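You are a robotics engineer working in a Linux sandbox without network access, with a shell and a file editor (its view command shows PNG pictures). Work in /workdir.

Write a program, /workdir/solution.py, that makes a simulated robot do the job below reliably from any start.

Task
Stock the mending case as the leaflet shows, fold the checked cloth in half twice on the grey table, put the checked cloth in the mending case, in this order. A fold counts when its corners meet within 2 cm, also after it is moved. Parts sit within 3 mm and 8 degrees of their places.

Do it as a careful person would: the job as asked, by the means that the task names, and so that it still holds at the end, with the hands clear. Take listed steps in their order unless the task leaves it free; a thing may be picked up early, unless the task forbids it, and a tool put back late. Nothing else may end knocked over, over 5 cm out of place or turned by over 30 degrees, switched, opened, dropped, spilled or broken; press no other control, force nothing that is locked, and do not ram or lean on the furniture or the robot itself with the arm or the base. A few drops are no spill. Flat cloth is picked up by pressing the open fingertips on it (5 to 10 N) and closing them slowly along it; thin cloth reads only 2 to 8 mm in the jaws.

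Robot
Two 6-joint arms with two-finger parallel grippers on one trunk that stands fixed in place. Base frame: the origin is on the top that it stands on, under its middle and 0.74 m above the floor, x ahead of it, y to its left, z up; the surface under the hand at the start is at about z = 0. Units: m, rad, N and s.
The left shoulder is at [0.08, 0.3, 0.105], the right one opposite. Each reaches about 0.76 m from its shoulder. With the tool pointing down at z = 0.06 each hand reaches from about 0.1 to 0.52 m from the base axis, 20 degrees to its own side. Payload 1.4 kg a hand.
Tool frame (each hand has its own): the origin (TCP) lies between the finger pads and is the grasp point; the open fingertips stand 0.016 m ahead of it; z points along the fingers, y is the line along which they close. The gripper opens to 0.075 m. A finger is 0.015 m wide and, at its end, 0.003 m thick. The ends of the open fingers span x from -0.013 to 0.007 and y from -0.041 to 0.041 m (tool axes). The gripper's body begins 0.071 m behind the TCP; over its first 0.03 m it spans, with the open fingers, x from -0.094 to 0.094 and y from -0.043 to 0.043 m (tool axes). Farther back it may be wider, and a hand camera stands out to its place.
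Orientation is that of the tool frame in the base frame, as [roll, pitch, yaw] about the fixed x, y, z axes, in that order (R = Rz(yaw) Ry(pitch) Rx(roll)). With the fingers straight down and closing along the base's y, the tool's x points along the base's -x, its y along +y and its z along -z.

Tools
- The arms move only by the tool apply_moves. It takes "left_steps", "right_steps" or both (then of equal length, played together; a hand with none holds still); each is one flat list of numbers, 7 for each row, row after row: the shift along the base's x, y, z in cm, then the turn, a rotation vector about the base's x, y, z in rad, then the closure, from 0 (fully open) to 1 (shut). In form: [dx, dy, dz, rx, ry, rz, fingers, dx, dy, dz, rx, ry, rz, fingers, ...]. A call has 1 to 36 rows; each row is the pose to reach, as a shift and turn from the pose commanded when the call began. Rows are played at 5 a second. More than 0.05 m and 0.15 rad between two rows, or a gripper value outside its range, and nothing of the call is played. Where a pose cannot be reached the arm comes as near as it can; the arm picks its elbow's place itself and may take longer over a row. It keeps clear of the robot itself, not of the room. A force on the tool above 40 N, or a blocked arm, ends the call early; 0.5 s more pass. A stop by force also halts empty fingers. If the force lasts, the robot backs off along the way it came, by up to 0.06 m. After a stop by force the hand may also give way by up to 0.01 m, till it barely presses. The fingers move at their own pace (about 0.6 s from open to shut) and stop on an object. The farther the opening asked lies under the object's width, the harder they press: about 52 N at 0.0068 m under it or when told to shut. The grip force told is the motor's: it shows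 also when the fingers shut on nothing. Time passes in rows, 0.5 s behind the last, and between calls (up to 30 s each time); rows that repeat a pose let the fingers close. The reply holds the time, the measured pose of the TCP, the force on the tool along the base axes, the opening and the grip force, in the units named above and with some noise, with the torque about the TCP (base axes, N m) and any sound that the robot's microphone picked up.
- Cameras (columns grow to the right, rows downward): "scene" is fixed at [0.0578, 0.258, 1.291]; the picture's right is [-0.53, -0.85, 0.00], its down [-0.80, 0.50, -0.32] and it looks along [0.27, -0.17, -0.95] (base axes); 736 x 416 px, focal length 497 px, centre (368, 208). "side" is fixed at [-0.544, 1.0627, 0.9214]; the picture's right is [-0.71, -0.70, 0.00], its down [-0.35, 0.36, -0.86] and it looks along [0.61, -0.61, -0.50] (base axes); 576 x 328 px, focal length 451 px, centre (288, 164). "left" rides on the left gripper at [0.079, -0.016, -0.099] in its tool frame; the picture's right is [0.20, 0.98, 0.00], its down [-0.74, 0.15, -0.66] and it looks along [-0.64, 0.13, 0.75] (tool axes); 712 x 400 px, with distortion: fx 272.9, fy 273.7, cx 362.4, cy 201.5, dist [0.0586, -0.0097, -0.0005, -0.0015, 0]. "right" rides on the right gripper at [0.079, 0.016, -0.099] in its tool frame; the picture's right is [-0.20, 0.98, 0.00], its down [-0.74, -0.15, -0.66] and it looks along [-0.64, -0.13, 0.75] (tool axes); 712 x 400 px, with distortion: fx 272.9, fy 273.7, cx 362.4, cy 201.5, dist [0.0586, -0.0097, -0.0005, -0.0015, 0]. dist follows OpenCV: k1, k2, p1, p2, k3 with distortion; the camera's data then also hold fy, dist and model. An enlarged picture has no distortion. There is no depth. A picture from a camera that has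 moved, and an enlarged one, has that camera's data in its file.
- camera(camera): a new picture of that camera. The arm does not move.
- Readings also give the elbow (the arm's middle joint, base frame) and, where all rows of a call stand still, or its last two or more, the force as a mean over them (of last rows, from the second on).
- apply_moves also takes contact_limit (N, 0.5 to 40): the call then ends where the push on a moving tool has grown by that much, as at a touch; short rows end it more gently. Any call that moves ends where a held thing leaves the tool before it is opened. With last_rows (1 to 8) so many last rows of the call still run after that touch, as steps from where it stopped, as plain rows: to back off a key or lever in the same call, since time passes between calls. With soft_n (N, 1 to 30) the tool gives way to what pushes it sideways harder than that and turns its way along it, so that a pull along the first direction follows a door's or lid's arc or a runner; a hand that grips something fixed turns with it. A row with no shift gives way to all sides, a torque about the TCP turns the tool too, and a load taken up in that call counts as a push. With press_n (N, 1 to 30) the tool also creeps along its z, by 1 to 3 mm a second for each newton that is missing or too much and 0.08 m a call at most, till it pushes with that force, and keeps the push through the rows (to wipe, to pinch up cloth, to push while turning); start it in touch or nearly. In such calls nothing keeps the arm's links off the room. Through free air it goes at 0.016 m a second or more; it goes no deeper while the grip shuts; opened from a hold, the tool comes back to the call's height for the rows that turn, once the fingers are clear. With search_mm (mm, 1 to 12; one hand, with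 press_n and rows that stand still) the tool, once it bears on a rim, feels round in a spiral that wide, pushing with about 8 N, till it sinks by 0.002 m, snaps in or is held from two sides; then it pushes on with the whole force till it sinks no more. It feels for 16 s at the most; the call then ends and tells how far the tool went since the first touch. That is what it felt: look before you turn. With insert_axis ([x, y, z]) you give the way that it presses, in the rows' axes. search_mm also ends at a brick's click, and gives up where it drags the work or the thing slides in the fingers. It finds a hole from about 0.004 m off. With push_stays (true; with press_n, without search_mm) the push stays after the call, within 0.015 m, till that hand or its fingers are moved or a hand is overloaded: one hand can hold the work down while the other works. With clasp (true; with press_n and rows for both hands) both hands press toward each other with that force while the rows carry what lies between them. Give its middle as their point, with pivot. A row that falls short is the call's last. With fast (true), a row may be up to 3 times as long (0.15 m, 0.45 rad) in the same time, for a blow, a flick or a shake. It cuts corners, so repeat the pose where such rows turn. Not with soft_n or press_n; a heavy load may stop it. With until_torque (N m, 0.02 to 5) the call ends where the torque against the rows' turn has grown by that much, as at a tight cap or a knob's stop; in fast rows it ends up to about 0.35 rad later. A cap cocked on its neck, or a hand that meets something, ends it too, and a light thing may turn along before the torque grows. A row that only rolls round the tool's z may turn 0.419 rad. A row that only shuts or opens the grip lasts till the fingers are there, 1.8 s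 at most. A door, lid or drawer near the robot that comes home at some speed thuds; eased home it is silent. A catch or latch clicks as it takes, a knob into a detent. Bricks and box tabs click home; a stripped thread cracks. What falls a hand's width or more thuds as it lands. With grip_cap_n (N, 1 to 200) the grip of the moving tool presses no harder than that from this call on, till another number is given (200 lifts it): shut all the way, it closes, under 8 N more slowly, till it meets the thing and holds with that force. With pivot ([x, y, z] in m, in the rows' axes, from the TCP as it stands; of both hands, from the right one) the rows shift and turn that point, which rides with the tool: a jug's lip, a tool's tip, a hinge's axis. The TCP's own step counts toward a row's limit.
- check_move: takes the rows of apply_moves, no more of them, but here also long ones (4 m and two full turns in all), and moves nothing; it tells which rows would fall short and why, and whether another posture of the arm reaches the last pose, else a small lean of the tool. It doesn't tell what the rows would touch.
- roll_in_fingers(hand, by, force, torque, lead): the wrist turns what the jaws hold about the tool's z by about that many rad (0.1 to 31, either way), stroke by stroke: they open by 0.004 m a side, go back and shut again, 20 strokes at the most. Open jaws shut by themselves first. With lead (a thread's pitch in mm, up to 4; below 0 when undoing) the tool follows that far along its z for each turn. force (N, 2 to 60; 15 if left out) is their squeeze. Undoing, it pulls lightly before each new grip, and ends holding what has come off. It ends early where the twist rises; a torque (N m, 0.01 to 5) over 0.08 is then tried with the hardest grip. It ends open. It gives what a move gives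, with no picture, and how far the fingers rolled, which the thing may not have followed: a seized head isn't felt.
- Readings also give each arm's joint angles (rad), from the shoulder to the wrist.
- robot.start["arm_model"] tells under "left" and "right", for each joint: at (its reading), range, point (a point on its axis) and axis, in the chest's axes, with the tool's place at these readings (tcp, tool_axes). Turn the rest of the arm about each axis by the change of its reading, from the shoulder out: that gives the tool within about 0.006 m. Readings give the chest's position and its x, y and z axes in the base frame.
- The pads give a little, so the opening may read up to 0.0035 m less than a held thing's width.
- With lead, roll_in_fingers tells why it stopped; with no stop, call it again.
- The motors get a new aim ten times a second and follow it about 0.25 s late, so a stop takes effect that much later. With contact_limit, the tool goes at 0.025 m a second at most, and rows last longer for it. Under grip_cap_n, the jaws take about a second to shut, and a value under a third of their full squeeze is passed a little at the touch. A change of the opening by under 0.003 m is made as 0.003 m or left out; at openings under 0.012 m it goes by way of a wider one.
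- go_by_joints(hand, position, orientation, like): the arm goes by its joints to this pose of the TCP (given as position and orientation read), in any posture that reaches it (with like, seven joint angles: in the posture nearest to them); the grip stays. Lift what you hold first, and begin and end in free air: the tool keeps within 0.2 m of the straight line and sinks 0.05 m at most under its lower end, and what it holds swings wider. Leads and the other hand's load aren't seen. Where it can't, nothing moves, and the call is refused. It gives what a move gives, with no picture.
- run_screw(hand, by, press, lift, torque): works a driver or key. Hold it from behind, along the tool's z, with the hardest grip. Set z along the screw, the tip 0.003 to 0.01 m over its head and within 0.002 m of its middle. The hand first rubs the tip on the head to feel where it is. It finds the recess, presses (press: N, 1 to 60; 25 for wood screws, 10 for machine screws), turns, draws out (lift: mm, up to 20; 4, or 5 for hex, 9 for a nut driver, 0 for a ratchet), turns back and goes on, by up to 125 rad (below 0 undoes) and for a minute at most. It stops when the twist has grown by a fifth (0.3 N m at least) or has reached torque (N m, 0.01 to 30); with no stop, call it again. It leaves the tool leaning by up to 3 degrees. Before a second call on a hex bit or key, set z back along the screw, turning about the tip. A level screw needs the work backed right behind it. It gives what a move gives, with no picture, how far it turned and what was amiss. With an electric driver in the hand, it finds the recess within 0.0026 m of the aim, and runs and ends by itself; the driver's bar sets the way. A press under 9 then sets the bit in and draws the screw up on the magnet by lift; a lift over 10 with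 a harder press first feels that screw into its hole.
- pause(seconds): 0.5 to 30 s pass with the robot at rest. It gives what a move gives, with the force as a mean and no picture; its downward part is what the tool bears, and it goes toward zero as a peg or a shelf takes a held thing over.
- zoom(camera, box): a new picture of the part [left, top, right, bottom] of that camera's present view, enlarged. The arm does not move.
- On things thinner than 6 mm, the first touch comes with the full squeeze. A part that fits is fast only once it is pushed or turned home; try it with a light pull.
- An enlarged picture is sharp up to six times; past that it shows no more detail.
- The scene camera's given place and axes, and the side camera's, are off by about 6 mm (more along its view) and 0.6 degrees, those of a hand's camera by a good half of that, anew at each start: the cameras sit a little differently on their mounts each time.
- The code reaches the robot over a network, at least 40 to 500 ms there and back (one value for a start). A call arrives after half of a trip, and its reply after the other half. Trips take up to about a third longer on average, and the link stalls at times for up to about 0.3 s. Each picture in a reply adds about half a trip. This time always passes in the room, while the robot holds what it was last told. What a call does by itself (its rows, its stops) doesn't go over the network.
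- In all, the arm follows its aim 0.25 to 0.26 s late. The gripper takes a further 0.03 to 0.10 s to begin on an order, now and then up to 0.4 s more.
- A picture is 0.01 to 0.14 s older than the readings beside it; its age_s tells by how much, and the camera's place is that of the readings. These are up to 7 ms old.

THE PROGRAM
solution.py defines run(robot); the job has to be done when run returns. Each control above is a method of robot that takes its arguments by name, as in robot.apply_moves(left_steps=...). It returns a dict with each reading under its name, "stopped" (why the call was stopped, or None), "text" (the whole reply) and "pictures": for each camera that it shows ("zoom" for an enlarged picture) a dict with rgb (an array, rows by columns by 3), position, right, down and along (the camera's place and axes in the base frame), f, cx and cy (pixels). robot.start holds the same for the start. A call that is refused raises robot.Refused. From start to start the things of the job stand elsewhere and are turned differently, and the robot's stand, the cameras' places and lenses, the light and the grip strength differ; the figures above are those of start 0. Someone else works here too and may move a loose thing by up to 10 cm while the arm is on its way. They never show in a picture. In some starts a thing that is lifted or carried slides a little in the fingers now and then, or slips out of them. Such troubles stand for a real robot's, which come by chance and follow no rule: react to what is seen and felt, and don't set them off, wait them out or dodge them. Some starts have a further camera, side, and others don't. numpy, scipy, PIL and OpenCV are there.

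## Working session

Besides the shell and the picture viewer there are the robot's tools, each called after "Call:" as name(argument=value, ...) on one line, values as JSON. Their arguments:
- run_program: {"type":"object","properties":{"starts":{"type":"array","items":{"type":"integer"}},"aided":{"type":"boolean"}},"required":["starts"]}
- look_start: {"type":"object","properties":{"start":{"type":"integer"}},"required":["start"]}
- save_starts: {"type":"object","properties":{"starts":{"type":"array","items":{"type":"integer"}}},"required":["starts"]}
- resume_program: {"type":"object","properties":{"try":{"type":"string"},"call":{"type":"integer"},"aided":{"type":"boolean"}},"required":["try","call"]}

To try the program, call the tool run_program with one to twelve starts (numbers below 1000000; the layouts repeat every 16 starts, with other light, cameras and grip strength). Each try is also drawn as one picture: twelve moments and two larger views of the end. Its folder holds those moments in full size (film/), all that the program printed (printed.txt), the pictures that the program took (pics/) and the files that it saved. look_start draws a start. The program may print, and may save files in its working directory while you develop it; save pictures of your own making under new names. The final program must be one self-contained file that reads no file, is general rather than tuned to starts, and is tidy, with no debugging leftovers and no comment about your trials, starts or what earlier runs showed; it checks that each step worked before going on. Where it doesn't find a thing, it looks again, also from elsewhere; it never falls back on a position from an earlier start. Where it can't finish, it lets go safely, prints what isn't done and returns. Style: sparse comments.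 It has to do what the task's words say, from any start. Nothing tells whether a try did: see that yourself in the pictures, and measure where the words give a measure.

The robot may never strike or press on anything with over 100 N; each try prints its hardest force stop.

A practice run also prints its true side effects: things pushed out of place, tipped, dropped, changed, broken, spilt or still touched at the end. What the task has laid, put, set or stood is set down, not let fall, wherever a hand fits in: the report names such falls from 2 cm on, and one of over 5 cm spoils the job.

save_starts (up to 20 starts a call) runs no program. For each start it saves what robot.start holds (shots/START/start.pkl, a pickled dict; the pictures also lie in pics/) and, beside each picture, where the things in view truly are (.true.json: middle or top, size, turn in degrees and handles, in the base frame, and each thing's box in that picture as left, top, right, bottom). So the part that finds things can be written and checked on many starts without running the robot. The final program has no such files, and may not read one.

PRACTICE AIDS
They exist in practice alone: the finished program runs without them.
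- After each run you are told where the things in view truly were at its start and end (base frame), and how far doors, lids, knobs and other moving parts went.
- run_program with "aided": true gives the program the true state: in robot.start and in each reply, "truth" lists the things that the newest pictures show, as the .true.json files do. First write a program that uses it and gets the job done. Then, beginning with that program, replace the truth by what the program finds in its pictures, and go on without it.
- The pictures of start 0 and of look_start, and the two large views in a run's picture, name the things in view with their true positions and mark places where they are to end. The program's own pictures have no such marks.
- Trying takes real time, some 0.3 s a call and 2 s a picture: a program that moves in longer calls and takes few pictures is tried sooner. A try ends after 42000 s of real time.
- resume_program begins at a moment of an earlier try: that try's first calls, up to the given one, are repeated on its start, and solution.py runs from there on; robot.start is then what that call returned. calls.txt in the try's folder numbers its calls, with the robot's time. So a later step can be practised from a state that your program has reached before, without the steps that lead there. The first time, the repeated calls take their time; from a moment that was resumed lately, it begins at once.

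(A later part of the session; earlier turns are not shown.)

```bash
cd /workdir && cat src/dev_hooks.py; cat x/full.py; cat rb2.py; cat bx.py; python3 score.py | tail -26; ls x | tail -20
```

```text
import pickle, time, sys, traceback
np.set_printoptions(precision=4, suppress=True, linewidth=250)
D = dict(n=0, clock=0, truth=[], log=None, views=None, nv=0, all={})
def dev(*a, level=1):
    if D['log'] is None: D['log'] = open('log.txt', 'w')
    def f(x):
        if isinstance(x, (np.ndarray, float, np.floating)): return np.round(np.asarray(x, float), 1 if np.nanmax(np.abs(x), initial=0) > 3.2 else 4)
        return x
    if level <= 2: print(f"{D['n']} {D['clock']:.0f}s", ' ' * (level - 1) * 3, *map(f, a), file=D['log'], flush=True)
def keep(view, camera):
    if D['views'] is None: D['views'] = open('views.pkl', 'wb')
    rig = camera.rig; arm = getattr(rig, camera.name) if camera.name != 'scene' else None
    who = [f.name for f in traceback.extract_stack()[-7:-2] if f.name not in ('look', 'take')]
    view.number = D['nv']; D['nv'] += 1
    pickle.dump(dict(n=D['n'], camera=camera.name, focal=view.focal, centre=view.centre, frame=view.frame, cast=view.cast, screens=view.screens, truth=D['truth'], who=who,
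                     case=rig.room.case, table=rig.room.table, leaflet=rig.room.leaflet, tool=arm and arm.tool, mount=arm and arm.mount, gap=arm and arm.gap, read=arm and arm.read_joints(),
                     held=arm and arm.held and (arm.held.name, arm.held.foot, arm.held.axis), parts=[(p.name, p.foot, p.axis, p.known) for p in rig.room.parts]), D['views']); D['views'].flush()
    dev('view', view.number, camera.name, who[-1], level=2)
def note_call(rig, control, arguments, reply):
    D['n'] += 1; D['clock'] = reply.get('clock', D['clock'])
    if control in ('zoom', 'camera'): D['truth'] = reply.get('truth', []); rig.room.case is not None and true_corners(rig)
    if control == 'apply_moves':
        extra = [l for l in reply['text'].split('\n') if not l.startswith(('left_', 'right_', 'clock', 'chest', 'truth')) and 'joints allow' not in l]
        opts = {k: v for k, v in arguments.items() if 'steps' not in k}
        for h in ('left', 'right'):
            if h + '_steps' in arguments:
                dev('move', h[0], len(arguments[h + '_steps']) // 7, opts or '', place(getattr(rig, h).tool) * 1000, 'F', reply[h + '_contact_force'], 'gap', reply[h + '_finger_gap'], reply[h + '_finger_force'], *extra, level=1 if extra and not opts else 2)
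def save_state(obj, rig, tag):
    robot, rig.robot = rig.robot, None
    def plain(o, memo={}):
        return o
    class P(pickle.Pickler):
        def persistent_id(self, o):
            return o.__name__ if isinstance(o, type) and globals().get(o.__name__) is o and o.__module__ == Rig.__module__ else None
    with open(f'state_{tag}.pkl', 'wb') as f: P(f).dump(obj)
    rig.robot = robot; dev('STATE', tag)
def load_state(data):
    import io
    class U(pickle.Unpickler):
        def persistent_load(self, name): return globals()[name]
    return U(io.BytesIO(data)).load()
def resume(robot):
    robot.start = {**robot.start, **robot.pause(seconds=.5)} if 'left_position' not in robot.start else robot.start
    st = min(map(load_state, globals().get('STATES') or [STATE]), key=lambda s: sum(norm(np.array(getattr(s, 'rig', s).reading[k]) - robot.start[k]) for k in ('left_position', 'right_position')) + .01 * abs(getattr(s, 'rig', s).reading['clock'] - robot.start['clock'])); rig = getattr(st, 'rig', st); rig.robot = robot; rig.call('pause', seconds=.5)
    for a in rig.arms:
        a.opening = a.gap if a.read('finger_force') < 3 else 0
        if norm(place(a.aim) - place(a.read_pose)) > .012: a.retake_aim()
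    return st, rig
def dev_cloth(tag):
    for c in D['truth']:
        if c['name'] == 'checked cloth':
            C = np.array(c['own_corners']) * 1000; d = np.sort(norm(C[:, None] - C)[np.triu_indices(4, 1)]); d = d[d < 120]
            show = lambda v: ','.join(str(int(round(x))) for x in v)
            if len(d) == 2:
                text = ' '.join(f'{i}{j}:{show(C[j, :2] - C[i, :2])} z{show(C[[i, j], 2])}' for i in range(4) for j in range(i + 1, 4) if norm(C[i] - C[j]) < 120)
            elif len(d) == 6: text = f'@{show(C[:, :2].mean(0))} ' + ' '.join(f'{i}:{show(C[i] - C[0])}' for i in (3, 2, 1))
            else: text = ' '.join(map(show, C))
            dev('cloth', tag, '|', text, '| max', int(d.max(initial=0)), c['top_z'], c['lies_open'])
def true_corners(rig):
    for c in D['truth']:
        if c['name'] == 'mending case' and 'top' in c: D['tcase'] = np.array([c['top'][0] - .18, c['top'][1], 0])
    for c in D['truth']:
        if c['name'] == 'checked cloth' and 'tcase' in D: return apply(rig.room.case, np.array(c['own_corners']) - D['tcase'])
def dev_corner(arm, corner):
    C = true_corners(arm.rig)
    if corner is None: dev('corner', arm.side, None)
    elif C is not None:
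        e = (C - corner) * 1000; dev('corner', arm.side[0], traceback.extract_stack()[-3].name, *[f'{i}:{x[0]:.0f},{x[1]:.0f},{x[2]:.0f}' for i, x in enumerate(e) if norm(x) < 45])
def dev_held(arms):
    C = true_corners(arms[0].rig)
    if C is not None: dev('held', *[f'{a.side[0]}{i}:{x[0]:.0f},{x[1]:.0f},{x[2]:.0f}' for a in arms for i, x in enumerate(apply(inverse(a.tool), C) * 1000) if norm(x) < 70], 'gaps', *[a.gap * 1000 for a in arms])
def dev_now(rig, tag):
    if T.get('now'): rig.call('camera', camera='scene'); C = true_corners(rig); dev('now', tag, *[f'{x[0]:.0f},{x[1]:.0f},{x[2]:.0f}' for x in C * 1000], '|', *[f'{x[0]:.0f},{x[1]:.0f},{x[2]:.0f}' for a in rig.arms for x in [tip(a.tool) * 1000]])
def dev_room(arm, tools):
    if not T.get('room'): return
    j = backward(arm.root, np.array(tools)); hand = np.vstack([finger_balls(arm.gap), HAND_BALLS * arm.mirror]); sets = (*LINK_BALLS, hand)
    pts = np.concatenate([apply(f, b[:, :3]) for f, b in zip(links(arm.root, j), sets)], 1)
    d = arm.room.distance(pts) - np.vstack(sets)[:, 3]; own = self_clearance(arm.side, j, hand).min(); m = np.minimum(j - LOWER, UPPER - j).min()
    if d.min() < .012 or own < .012 or m < .02: dev('TIGHT', arm.side[0], [f.name for f in traceback.extract_stack()[-6:-2]], round(d.min() * 1000), pts.reshape(-1, 3)[d.argmin()].round(2), 'own', round(own * 1000), 'range', round(m, 2))
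def virtual_parts(rig):
    rig.room.parts = [Part(n, apply(rig.room.case, [*SEATS[n][:2], SEATS[n][3]])) for n in ORDER]
def dev_look(arms):
    if T.get('look'): [arm.look() for arm in arms]
def dev_drop(st):
    arm = st.arm; name = arm.held.name
    if name not in T.get('drop', {}): return
    share = T['drop'].pop(name); x, y, top, bottom = SEATS[name]
    def follow(tools, *a, **k):
        del arm.follow; arm.follow(tools[:max(1, int(share * len(tools)))])
    arm.follow = follow
    try: arm.go_to_any(shifted(st.standing_poses(st.seat(name))[0], (top - bottom + .016) * Z))
    except Trouble: arm.__dict__.pop('follow', 0)
    if T.get('tilt'):
        for lean in (.7, .5, .3):
            t = shifted(arm.goal @ pose(0 * Z, rot(-lean * Y)), .005 * Z)
            if arm.clearance([t], held=arm.held)[0] > .003: arm.glide(t); break
    arm.follow([arm.goal] * 4, [arm.held.shape.width + .02] * 4); arm.opening = 0
    dev('DROP', arm.held.moved(arm.tool)); arm.opening = arm.gap; raise Trouble('dropped')
Arm.halted = False
def dev_step(fold):
    fold.rig.look(fold.corners[fold.rig.right] + grid([-.06, .19], [-.05, .2], [0])); [arm.look() for arm in fold.arms]
def dev_top(rig, outline, corner, score, margins):
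    C = true_corners(rig); f = lambda v: ','.join('%d' % round(x * 1000) for x in v)
    if C is None: return dev('G s%.2f' % score, 'm', f(margins))
    R = (C - C[1:3].mean(0)) @ outline[:3, :3]
    dev('G', f'0:{f(R[0])} 3:{f(R[3])}', 'M%.0f' % (norm(C[:, None] - C).max() * 1000), 's%.2f' % score, 'e' + f(((corner - C[0]) @ outline[:3, :3])[:2]), 'm' + f(margins))
T.update(now=1)
"""rb2.py RUN/START,... REGEX main.py...: resume at the first log line after ready2 that matches"""
import sys,subprocess,base64,zlib,re
S={}
for key in sys.argv[1].split(','):
    d='runs/'+key.replace('/','_start'); log=open(d+'/log.txt').read(); log=log[log.rindex('STATE ready2'):]
    n=int(re.search(r'(\d+) \d+s +'+sys.argv[2],log)[1]); clock=float(open(d+'/calls.txt').read().split('\n')[n-1].split()[1])
    S[clock]=(key,base64.b64encode(zlib.compress(open(d+'/state_ready2.pkl','rb').read()))); print(key,n,clock)
open('x/_st.py','w').write(f'''import base64,zlib
MOMENTS={S!r}
def moment(robot):
    global STATES
    key,s=MOMENTS[min(MOMENTS,key=lambda c:abs(c-robot.start['clock']))]; STATES=[zlib.decompress(base64.b64decode(s))]
    f,rig=resume(robot); T.update(now=1,look=1); dev('KEY',key)
    fold=SecondFold(rig,f.sheet); fold.within_reach()
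    for a in rig.arms:
        a.opening=.001; fold.corners[a]=fold.corners[a]+flat(tip(a.tool)-tip(fold.tool(a,.031,.012)))
    return f,rig,fold
''')
subprocess.run(['python3','build.py','x/_st.py']+sys.argv[3:])
"""bx.py main.py... : build with start ids and saved calibrations"""
import sys,glob,pickle,subprocess,base64,zlib
ids={}
for f in glob.glob('shots/*/start.pkl'):
    p=pickle.load(open(f,'rb'))['pictures']['scene']; ids[round(p['f']+1000*p['position'][0]+777*p['position'][2],2)]=int(f.split('/')[1])
rigs={int(f.split('/')[1][:-4]):base64.b64encode(zlib.compress(open(f,'rb').read())) for f in glob.glob('rigs/*.pkl')}
open('x/_ids.py','w').write(f'''import base64,zlib
IDS={ids!r}
RIGS={rigs!r}
def start_id(robot):
    p=robot.start['pictures']['scene']; return IDS.get(round(p['f']+1000*p['position'][0]+777*p['position'][2],2))
def ready(robot):
    n=start_id(robot)
    if n in RIGS:
        rig=load_state(zlib.decompress(base64.b64decode(RIGS[n]))); rig.robot=robot; rig.reading=robot.start
        for a in rig.arms: a.take_reading(); a.aim=a.read_pose; a.opening=OPEN; a.retake_aim()
    else:
        rig=Rig(robot); learn_room(rig); save_state(rig,rig,'rig')
    return n,rig
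''')
subprocess.run(['python3','build.py','x/_ids.py']+sys.argv[1:])
194/600 3D 17.7 flat 13.0 | 01 13 32 13 03 9 12 7 02 12 13 18 | c0-c1 [ 3.  4. 12.] c3-c2 [-1.  6. 12.] c2-c1 [2. 7. 0.] OK
194/601 3D 21.9 flat 18.4 | 01 16 32 13 03 14 12 15 02 18 13 22 | c0-c1 [11.  2. 11.] c3-c2 [ 5.  2. 12.] c2-c1 [ 4. 14.  0.] FAIL
194/602 3D 24.5 flat 20.8 | 01 19 32 17 03 8 12 8 02 25 13 12 | c0-c1 [ -7. -11.  14.] c3-c2 [ -7. -13.   8.] c2-c1 [5. 6. 1.] FAIL
194/603 3D 29.9 flat 28.2 | 01 23 32 10 03 23 12 8 02 30 13 9 | c0-c1 [ -8. -19.  11.] c3-c2 [ 1. -7.  7.] c2-c1 [3. 7. 1.] FAIL
194/604 3D 16.1 flat 11.7 | 01 14 32 12 03 11 12 6 02 15 13 16 | c0-c1 [ 2.  1. 14.] c3-c2 [ 2.  5. 11.] c2-c1 [2. 6. 0.] OK
194/605 3D 29.1 flat 25.5 | 01 21 32 6 03 27 12 13 02 29 13 15 | c0-c1 [-14.  -6.  14.] c3-c2 [-1.  1.  6.] c2-c1 [ 4. 12.  0.] FAIL
194/606 3D 13.2 flat 8.2 | 01 13 32 11 03 8 12 4 02 13 13 13 | c0-c1 [ 2. -5. 12.] c3-c2 [ 6. -1.  9.] c2-c1 [0. 3. 2.] OK
194/607 3D 20.0 flat 16.8 | 01 14 32 17 03 3 12 9 02 20 13 12 | c0-c1 [ 0. -8. 12.] c3-c2 [ -5. -13.  10.] c2-c1 [5. 8. 1.] FAIL
194/608 3D 28.9 flat 28.4 | 01 29 32 26 03 3 12 4 02 28 13 27 | c0-c1 [ 5. 28.  5.] c3-c2 [ 0. 26.  3.] c2-c1 [3. 0. 2.] FAIL
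194/609 3D 17.0 flat 12.0 | 01 13 32 11 03 8 12 10 02 17 13 12 | c0-c1 [ 4. -3. 12.] c3-c2 [ 0. -4. 10.] c2-c1 [5. 9. 0.] OK
194/610 3D 32.6 flat 29.2 | 01 33 32 27 03 15 12 4 02 30 13 30 | c0-c1 [15. 21. 20.] c3-c2 [12. 23.  6.] c2-c1 [-1.  4.  1.] FAIL
194/611 3D 15.7 flat 12.0 | 01 11 32 10 03 10 12 8 02 12 13 16 | c0-c1 [ 0.  2. 11.] c3-c2 [-2.  5.  9.] c2-c1 [3. 7. 1.] OK
208/612 3D 15.8 flat 10.3 | 01 14 32 11 03 8 12 9 02 14 13 16 | c0-c1 [ 4.  1. 13.] c3-c2 [ 5.  0. 10.] c2-c1 [0. 9. 2.] OK
208/613 3D 16.6 flat 9.9 | 01 17 32 14 03 3 12 10 02 16 13 14 | c0-c1 [ 4.  2. 16.] c3-c2 [-5. -4. 13.] c2-c1 [7. 7. 1.] OK
208/614 3D 15.0 flat 10.2 | 01 12 32 10 03 9 12 9 02 15 13 14 | c0-c1 [ 4. -1. 11.] c3-c2 [ 3. -1. 10.] c2-c1 [2. 9. 0.] OK
208/615 3D 14.6 flat 9.1 | 01 12 32 11 03 6 12 9 02 13 13 15 | c0-c1 [ 2.  2. 12.] c3-c2 [ 1. -1. 11.] c2-c1 [1. 9. 1.] OK
208/616 3D 13.7 flat 8.2 | 01 12 32 8 03 9 12 6 02 14 13 11 | c0-c1 [-2. -2. 12.] c3-c2 [0. 0. 8.] c2-c1 [0. 6. 1.] OK
208/617 3D 29.0 flat 28.2 | 01 14 32 27 03 29 12 9 02 9 13 27 | c0-c1 [-11.  -4.   7.] c3-c2 [ 6. 22. 14.] c2-c1 [-9.  1.  0.] FAIL
208/618 3D 26.2 flat 22.2 | 01 26 32 16 03 18 12 6 02 26 13 18 | c0-c1 [-18. -13.  14.] c3-c2 [-7.  0. 14.] c2-c1 [-4.  4.  0.] FAIL
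208/619 3D 21.9 flat 19.0 | 01 17 32 17 03 5 12 8 02 22 13 13 | c0-c1 [  7. -10.  12.] c3-c2 [  4. -13.  10.] c2-c1 [1. 8. 1.] FAIL
208/620 3D 25.6 flat 23.1 | 01 22 32 19 03 8 12 5 02 26 13 15 | c0-c1 [-17.  -6.  12.] c3-c2 [-17.  -7.   5.] c2-c1 [5. 1. 1.] FAIL
208/621 3D 26.3 flat 24.3 | 01 20 32 18 03 12 12 8 02 26 13 15 | c0-c1 [  6. -16.  11.] c3-c2 [ -1. -13.  13.] c2-c1 [2. 8. 1.] FAIL
208/622 3D 20.1 flat 17.5 | 01 14 32 15 03 7 12 8 02 20 13 9 | c0-c1 [ -2. -10.  10.] c3-c2 [ -8. -10.   7.] c2-c1 [5. 6. 0.] FAIL
208/623 3D 32.1 flat 32.0 | 01 20 32 15 03 32 12 9 02 26 13 20 | c0-c1 [-15.  -8.  11.] c3-c2 [ 8.  3. 12.] c2-c1 [2. 9. 1.] FAIL
c5.py
c6.py
c7.py
c8.py
c9.py
cal.py
clib.py
drape.py
drop.py
erase.py
flip.py
fric.py
full.py
learn.py
mix.py
osc.py
p.py
peek.py
stock.py
var.py
```

```bash
cd /workdir && sed -n 1,330p src/5_robot.py
```

```text
# --------------------------------------------------------------- the robot

PLAY = np.array([.003, .0015, .0015, .005, .005, .005])
STIFFNESS = np.array([80, 80, 80, 10, 10, 10])
QUIVER = np.array([.004, .012, -.011, .011, .005, 0])
BULK = np.array([[-.005, 0, -.012, .045], [-.04, 0, -.065, .065], [-.044, 0, -.13, .04],
                 [.03, 0, -.11, .025], [.088, 0, -.11, .035]])
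MAST = np.vstack([np.linspace([0, 0, .02, .05], [-.005, 0, .1, .04], 3),
                  np.linspace([-.015, 0, .13, .035], [-.16, 0, .54, .035], 14),
                  [[-.16, 0, .59, .04], [-.16, 0, .69, .04], [-.125, .025, .655, .055], [-.125, -.025, .655, .055]]])
RESTS = ((-.5, .15, -.6), (-.9, .35, -.45), (-.3, -.3, -.7), (.1, .1, -.9))
LOW_RESTS = ((.5, -.7, -.4), (.8, -1, -.3))


def picture_frame(picture):
    axes = np.array([picture['right'], picture['down'], picture['along']]).T
    return pose(picture['position'], Rotation.from_matrix(axes).as_matrix())


def screened(points, eye, centres, radii):
    """Which points lie behind any of the balls."""
    along = unit(points - eye) @ (centres - eye).T
    aside = norm(centres - eye) ** 2 - along ** 2
    return ((aside < radii ** 2) & (along > 0) & (along < norm(points - eye)[:, None])).any(1)


def outlines(frame, arms):
    """Rings, in a camera's frame, that cover the mast and the arms."""
    centres, radii = map(np.concatenate, zip((MAST[:, :3], MAST[:, 3]), *(arm.bulk(arm.joints) for arm in arms)))
    return [ring(centre, radius, 10)[0] for centre, radius in zip(apply(inverse(frame), centres), radii)
            if centre[2] > 2 * radius]


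class Camera:
    def __init__(self, rig, name):
        self.rig, self.name = rig, name
        picture = rig.call('camera', camera=name)['pictures'][name]
        self.frame, self.size = picture_frame(picture), np.array(picture['rgb'].shape[1::-1])
        self.focal, self.centre = picture['f'], np.array([picture['cx'], picture['cy']])
        self.cast = tint(grey_of(picture['rgb'])) - TABLE_TINT

    def pixels(self, local):
        return self.centre + self.focal * local[..., :2] / np.maximum(local[..., 2:], .005)

    def take(self, frame, screens, points=None):
        """A view of the points, or of all that the camera sees, and the frame given with it."""
        middle = half = self.size / 2
        if points is not None:
            pixels = np.clip(self.pixels(apply(inverse(frame), points)), 0, self.size)
            half = half * max((np.ptp(pixels, axis=0) / self.size).max(), 1 / 6)
            middle = np.clip((pixels.min(0) + pixels.max(0)) / 2, half, self.size - half)
        box = np.r_[middle - half, middle + half].round().astype(int).tolist()
        picture = self.rig.call('zoom', camera=self.name, box=box)['pictures']['zoom']
        view = View(picture['rgb'], picture['f'], (picture['cx'], picture['cy']), frame, self.cast, screens)
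        return view, picture_frame(picture)


class Arm:
    """One arm. Poses are true ones; only aim, the commanded pose, is in the motors' terms."""

    def __init__(self, rig, side):
        self.rig, self.room, self.side, self.root = rig, rig.room, side, ROOTS[side]
        self.camera = Camera(rig, side)
        self.take_reading()
        self.aim = self.read_pose
        self.mount = self.given_mount = inverse(self.aim) @ self.camera.frame
        self.offsets = np.zeros(6)
        self.opening = OPEN
        self.held, self.halted = None, False
        self.mirror = np.array([1, 1 if side == 'right' else -1, 1, 1])

    def read(self, key):
        return np.array(self.rig.reading[f'{self.side}_{key}'], float)

    def take_reading(self):
        self.read_pose = pose(self.read('position'), Rotation.from_euler('xyz', self.read('orientation')).as_matrix())

    def read_joints(self):
        return backward(ROOTS[self.side], self.read_pose)

    def true_joints(self, read_pose):
        joints = backward(ROOTS[self.side], read_pose) + self.offsets
        return joints + sag(joints)

    @property
    def joints(self):
        return self.true_joints(self.read_pose)

    @property
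    def tool(self):
        return forward(self.root, self.joints)

    @property
    def goal(self):
        return forward(self.root, self.true_joints(self.aim))

    @property
    def gap(self):
        return float(self.read('finger_gap'))

    @property
    def other(self):
        return self.rig.left if self is self.rig.right else self.rig.right

    def outward(self, point):
        return unit(flat(point - place(self.root)))

    def reaches(self, tools, margin=.015):
        return in_range(backward(self.root, tools) - self.offsets, margin)

    def aim_for(self, tools):
        joints = backward(self.root, np.array(tools))
        return forward(ROOTS[self.side], joints - sag(joints - sag(joints)) - self.offsets)

    def look(self, points=None, arms=()):
        """A view from the hand camera with the hand, the mast and the given arms masked out."""
        fingers = [[[x, side * (self.gap / 2 + y), z] for x, z in FINGER for y in (0, finger_thickness(z))]
                   for side in (1, -1)]
        body = grid([-.098, 0], [-.06, .06], [-.064, -.09])
        screens = [apply(inverse(self.mount), corners) for corners in (*fingers, body)]
        frame = self.tool @ self.mount
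        view, given = self.camera.take(frame, screens + outlines(frame, arms), points)
        self.read_pose = given @ inverse(self.given_mount)
        view.frame = self.tool @ self.mount
        keep(view, self.camera)  #D
        return view

    def bulk(self, joints):
        """Centres and radii of a few large balls that hold the whole arm."""
        sets = (*LINK_BALLS, BULK)
        centres = [apply(frame, balls[:, :3]) for frame, balls in zip(links(self.root, joints), sets)]
        return np.concatenate(centres, -2), np.vstack(sets)[:, 3]

    def apart(self, joints, other_joints):
        (mine, radii), (theirs, _) = self.bulk(joints), self.other.bulk(other_joints)
        return (norm(mine[..., None, :] - theirs[..., None, :, :]) - radii - radii[:, None]).min((-1, -2))

    def clearance(self, tools, gap=None, held=None, without=None, alone=False):
        """The least room round the arm at each tool pose; -1 where it is out of reach."""
        joints = backward(self.root, np.array(tools))
        reached = in_range(joints - self.offsets)
        room = np.full(len(joints), -1.)
        if not reached.any():
            return room
        frames = links(self.root, joints[reached])
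        hand = np.vstack([finger_balls(max(self.gap, self.opening) if gap is None else gap),
                          HAND_BALLS * self.mirror])
        if held is not None:
            hand = np.vstack([hand, held.balls()])
        sets = (*LINK_BALLS, hand)
        points = np.concatenate([apply(frame, balls[:, :3]) for frame, balls in zip(frames, sets)], 1)
        around = np.minimum(self.room.distance(points, without), points[..., 2] + .004) - np.vstack(sets)[:, 3]
        near = [around.min(1), self_clearance(self.side, joints[reached], hand),
                self_clearance(self.side, joints[reached] - self.offsets, hand) - .002]
        if not alone:
            near.append(self.apart(joints[reached], self.other.joints))
        room[reached] = np.min(near, 0)
        return room

    def sweep(self, stops):
        """Closely spaced tool poses on a way through the stops along which the joints turn evenly."""
        way = [stops[:1]]
        for start, end in zip(stops, stops[1:]):
            first, last = backward(self.root, np.array([start, end]))
            count = int((abs(last - first) * [.4, .4, .4, .3, .2, .13]).sum() / .012) + 2
            tools = forward(self.root, np.linspace(first, last, count))
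            tools[:, 2, 3] = np.maximum(tools[:, 2, 3], np.linspace(start[2, 3], end[2, 3], count))
            way.append(tools[1:])
        return np.concatenate(way)

    def raised(self, tool, height):
        """A reachable pose above the tool, leaning out or drawn in where it has to be."""
        outward = self.outward(place(tool))
        choices = np.array([nudged(tool, np.r_[height * Z - pull * outward, lean * np.cross(outward, Z)])
                            for pull in (0, .02, .05, .1) for lean in (0, .15, .3, .5, .8)])
        return next(iter(choices[self.reaches(choices, .03)]), tool)

    def ways(self, start, end):
        yield [start, end]
        for height in (.05, .07, .09, .11, .13, .16, .2):
            yield [start, *(self.raised(tool, max(height - tool[2, 3], 0)) for tool in (start, end)), end]
        ends = backward(self.root, np.array([start, end]))
        for spread in np.linspace(.1, .7, 120):
            first, last = forward(self.root, ends + self.rig.random.normal(0, spread, (2, 6)) * [1, 1, 1, 1, .3, 1])
            yield [start, self.raised(first, .04), self.raised(last, .04), end]

    def travel(self, end, margin=.014):
        """Go to a pose through free air."""
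        start = self.tool
        at_ends = self.clearance([start, end], held=self.held)
        at_ends = np.maximum(at_ends * (at_ends > -1), [-.06, -.01]) - .002
        for stops in self.ways(start, end):
            if (self.clearance(stops[1:], held=self.held) < min(0, *at_ends)).any():
                continue
            way = self.sweep(stops)
            gone = np.r_[0, np.cumsum(norm(np.diff(place(way), axis=0)))]
            needed = np.minimum(margin, np.minimum(at_ends[0] + .15 * gone, at_ends[1] + .15 * (gone[-1] - gone)))
            if (self.clearance(way, held=self.held) >= needed)[gone > .004].all() and self.rig.allows({self: paced(way)}):
                self.follow(paced(way))
                if self.halted:
                    self.retake_aim()
                    self.glide(end)
                return
        raise Trouble(f'the {self.side} arm has no free way')

    def steps(self, aims, openings):
        turns = rotvec(aims @ inverse(self.aim))
        for last, turn in zip(turns, turns[1:]):
            if norm(turn - last) > PI:
                turn -= 2 * PI * unit(turn)
        rows = np.c_[100 * (place(aims) - place(self.aim)), turns, np.clip(1 - openings / OPEN, 0, 1)]
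        return {f'{self.side}_steps': rows.ravel().tolist()}

    def follow(self, tools, openings=None, **options):
        return self.rig.play({self: (tools, openings)}, **options)

    def glide(self, end, step=.015, **options):
        return self.follow(line(self.goal, end, step) + [end], **options)

    def withdraw(self, distance=.055):
        """Draw the hand back along its fingers, or lift it where that is out of reach."""
        end = backed(self.goal, distance)
        free = self.reaches(end, 0) and self.rig.allows({self: [end]})
        self.glide(end if free else self.raised(self.goal, distance), .01)

    def quiver(self, tools, strengths):
        """Follow the poses with a small shake of all joints, which cancels their friction."""
        shake = np.outer(strengths * (-1) ** np.arange(len(tools)), QUIVER)
        self.follow([*forward(self.root, backward(self.root, np.array(tools)) + shake), tools[-1], tools[-1]])

    def settle(self, end, step=.015):
        way = line(self.goal, end, step)
        self.quiver(way + [end] * 8, np.r_[np.zeros(len(way)), np.linspace(1.9, .5, 8)])

    def pressing(self, tool, force, push=0 * Z):
        """The pose to command so that the soft joints press the fingertips down with this force, and push them aside."""
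        joints = backward(self.root, tool)
        levers = (tip(forward(self.root, joints + 1e-4 * np.eye(6))) - tip(tool)) / 1e-4
        return forward(self.root, joints + levers @ (push - force * Z) / STIFFNESS)

    def leaning(self, tools):
        """The poses, smoothly leant outward about the fingertips where they are out of reach."""
        leans, rows = np.arange(0, 1.2, .03), np.arange(len(tools))
        axes = np.cross(self.outward(tip(np.array(tools))), Z)
        needed = np.array([leans[self.reaches(swung(tool, np.outer(leans, axis)), .04).argmax()]
                           for tool, axis in zip(tools, axes)])
        needed = (needed - .05 * abs(rows[:, None] - rows)).max(1)
        return [swung(tool, lean * axis) for tool, lean, axis in zip(tools, needed, axes)]

    def set_opening(self, opening, rows=2, **options):
        start = min(self.gap, OPEN) if self.opening < self.gap - .002 else self.opening
        openings = np.r_[np.linspace(start, opening, rows + 1)[1:], opening, opening]
        return self.follow([self.goal] * len(openings), openings, **options)

    def retake_aim(self):
        """Command the present pose anew: pressing and stops leave the commanded one uncertain."""
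        self.aim = self.read_pose
        with suppress(Trouble):
            self.rig.call('go_by_joints', hand=self.side, position=self.read('position').tolist(),
                          orientation=self.read('orientation').tolist(), like=self.read('joint angles').tolist())
            self.halted = False

    def viewpoints(self, target, distances, count=400, margin=.02):
        """Free tool poses from which the camera has the target in front of the fingers."""
        draw = self.rig.random.uniform
        yaw = heading(self.outward(target)) + draw(-1.9, 1.9, count) * draw(.2, 1, count)
        tilts = rot(draw(-.4, .4, (count, 3)) * [1, 1, 0])
        matrices = tilts @ hand_down(yaw, draw(-.35, .35, count))
        sight = place(self.mount) + np.outer(draw(*distances, count), self.mount[:3, :3] @ unit(Z - .33 * Y))
        tools = pose(target - (matrices @ sight[..., None])[..., 0], matrices)
        return tools[self.clearance(tools, held=self.held) > margin]

    def sees(self, tools, points):
        """Which points the camera has in view, beside the fingers, at each tool pose."""
        shares = self.camera.pixels(apply(inverse(tools @ self.mount), points)) / self.camera.size
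        across, down = abs(shares[..., 0] - .5), shares[..., 1]
        return (across < .45) & (down > .06) & (down < .38 + across)

    def effort(self, tools):
        return abs(backward(self.root, tools) - self.joints) @ [1, 1, .7, .5, .5, .3]

    def gets_to(self, tool):
        try:
            self.travel(tool)
        except Trouble:
            if self.halted:
                if self.held:
                    raise
                self.retake_aim()
            return False
        return True

    def go_to_any(self, tools):
        if not any(map(self.gets_to, tools[:8])):
            raise Trouble(f'the {self.side} arm cannot get there')

    def stand_aside(self, points, postures=RESTS):
        """Leave the scene camera's sight of the points, and the room above them."""
        joints = np.array([[swing, *posture, 0, 0] for swing in span(1.8, .15) for posture in postures])
        tools = np.concatenate([[self.tool], forward(self.root, joints)])
        tools = tools[self.clearance(tools, held=self.held) > .03]
        eyes = place(self.rig.scene.frame), points.mean(0) + 9 * Z
        hidden = [sum(screened(points, eye, centres, radii + spare).mean() for eye, spare in zip(eyes, (.015, .08)))
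                  for centres, radii in map(self.bulk, backward(self.root, tools))]
        tools = tools[np.argsort(np.array(hidden) + .002 * self.effort(tools))]
        if len(tools) and self.effort(tools[0]) > .01:
            self.go_to_any(tools)

    def calibrate(self, sightings):
        """Fit joint offsets, camera mount and root to pairs of joint readings and camera frames."""
        readings, cameras = map(np.array, zip(*sightings))
        doubt = np.r_[[.04] * 6, [.004] * 3, [.006] * 3, .02, .02, .005, .012, .012, 1e-4]

        def model(unknown):
            return unknown[:6], nudged(self.given_mount, unknown[6:12]), nudged(ROOTS[self.side], unknown[12:])

        def misses(shares):
            offsets, mount, root = model(shares * doubt)
            miss = backward(root, cameras @ inverse(mount)) - readings - offsets - sag(readings + offsets)
            miss = np.nan_to_num(miss / PLAY, nan=50)
            return np.r_[(miss / (1 + (norm(miss)[:, None] / 6) ** 2) ** .4).ravel(), shares]
        fit = least_squares(misses, np.zeros(18))
        self.offsets, self.mount, self.root = model(fit.x * doubt)
        dev('calibrated', self.side, fit.x * doubt * 1000, 'rms', np.sqrt((fit.fun[:-18].reshape(-1, 6) ** 2).mean(0)) * PLAY * 1000, level=1 if len(sightings) > 8 else 2)  #D


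def strides(way, step, turn):
    """How many such steps or turns lie between each pose and the next."""
```

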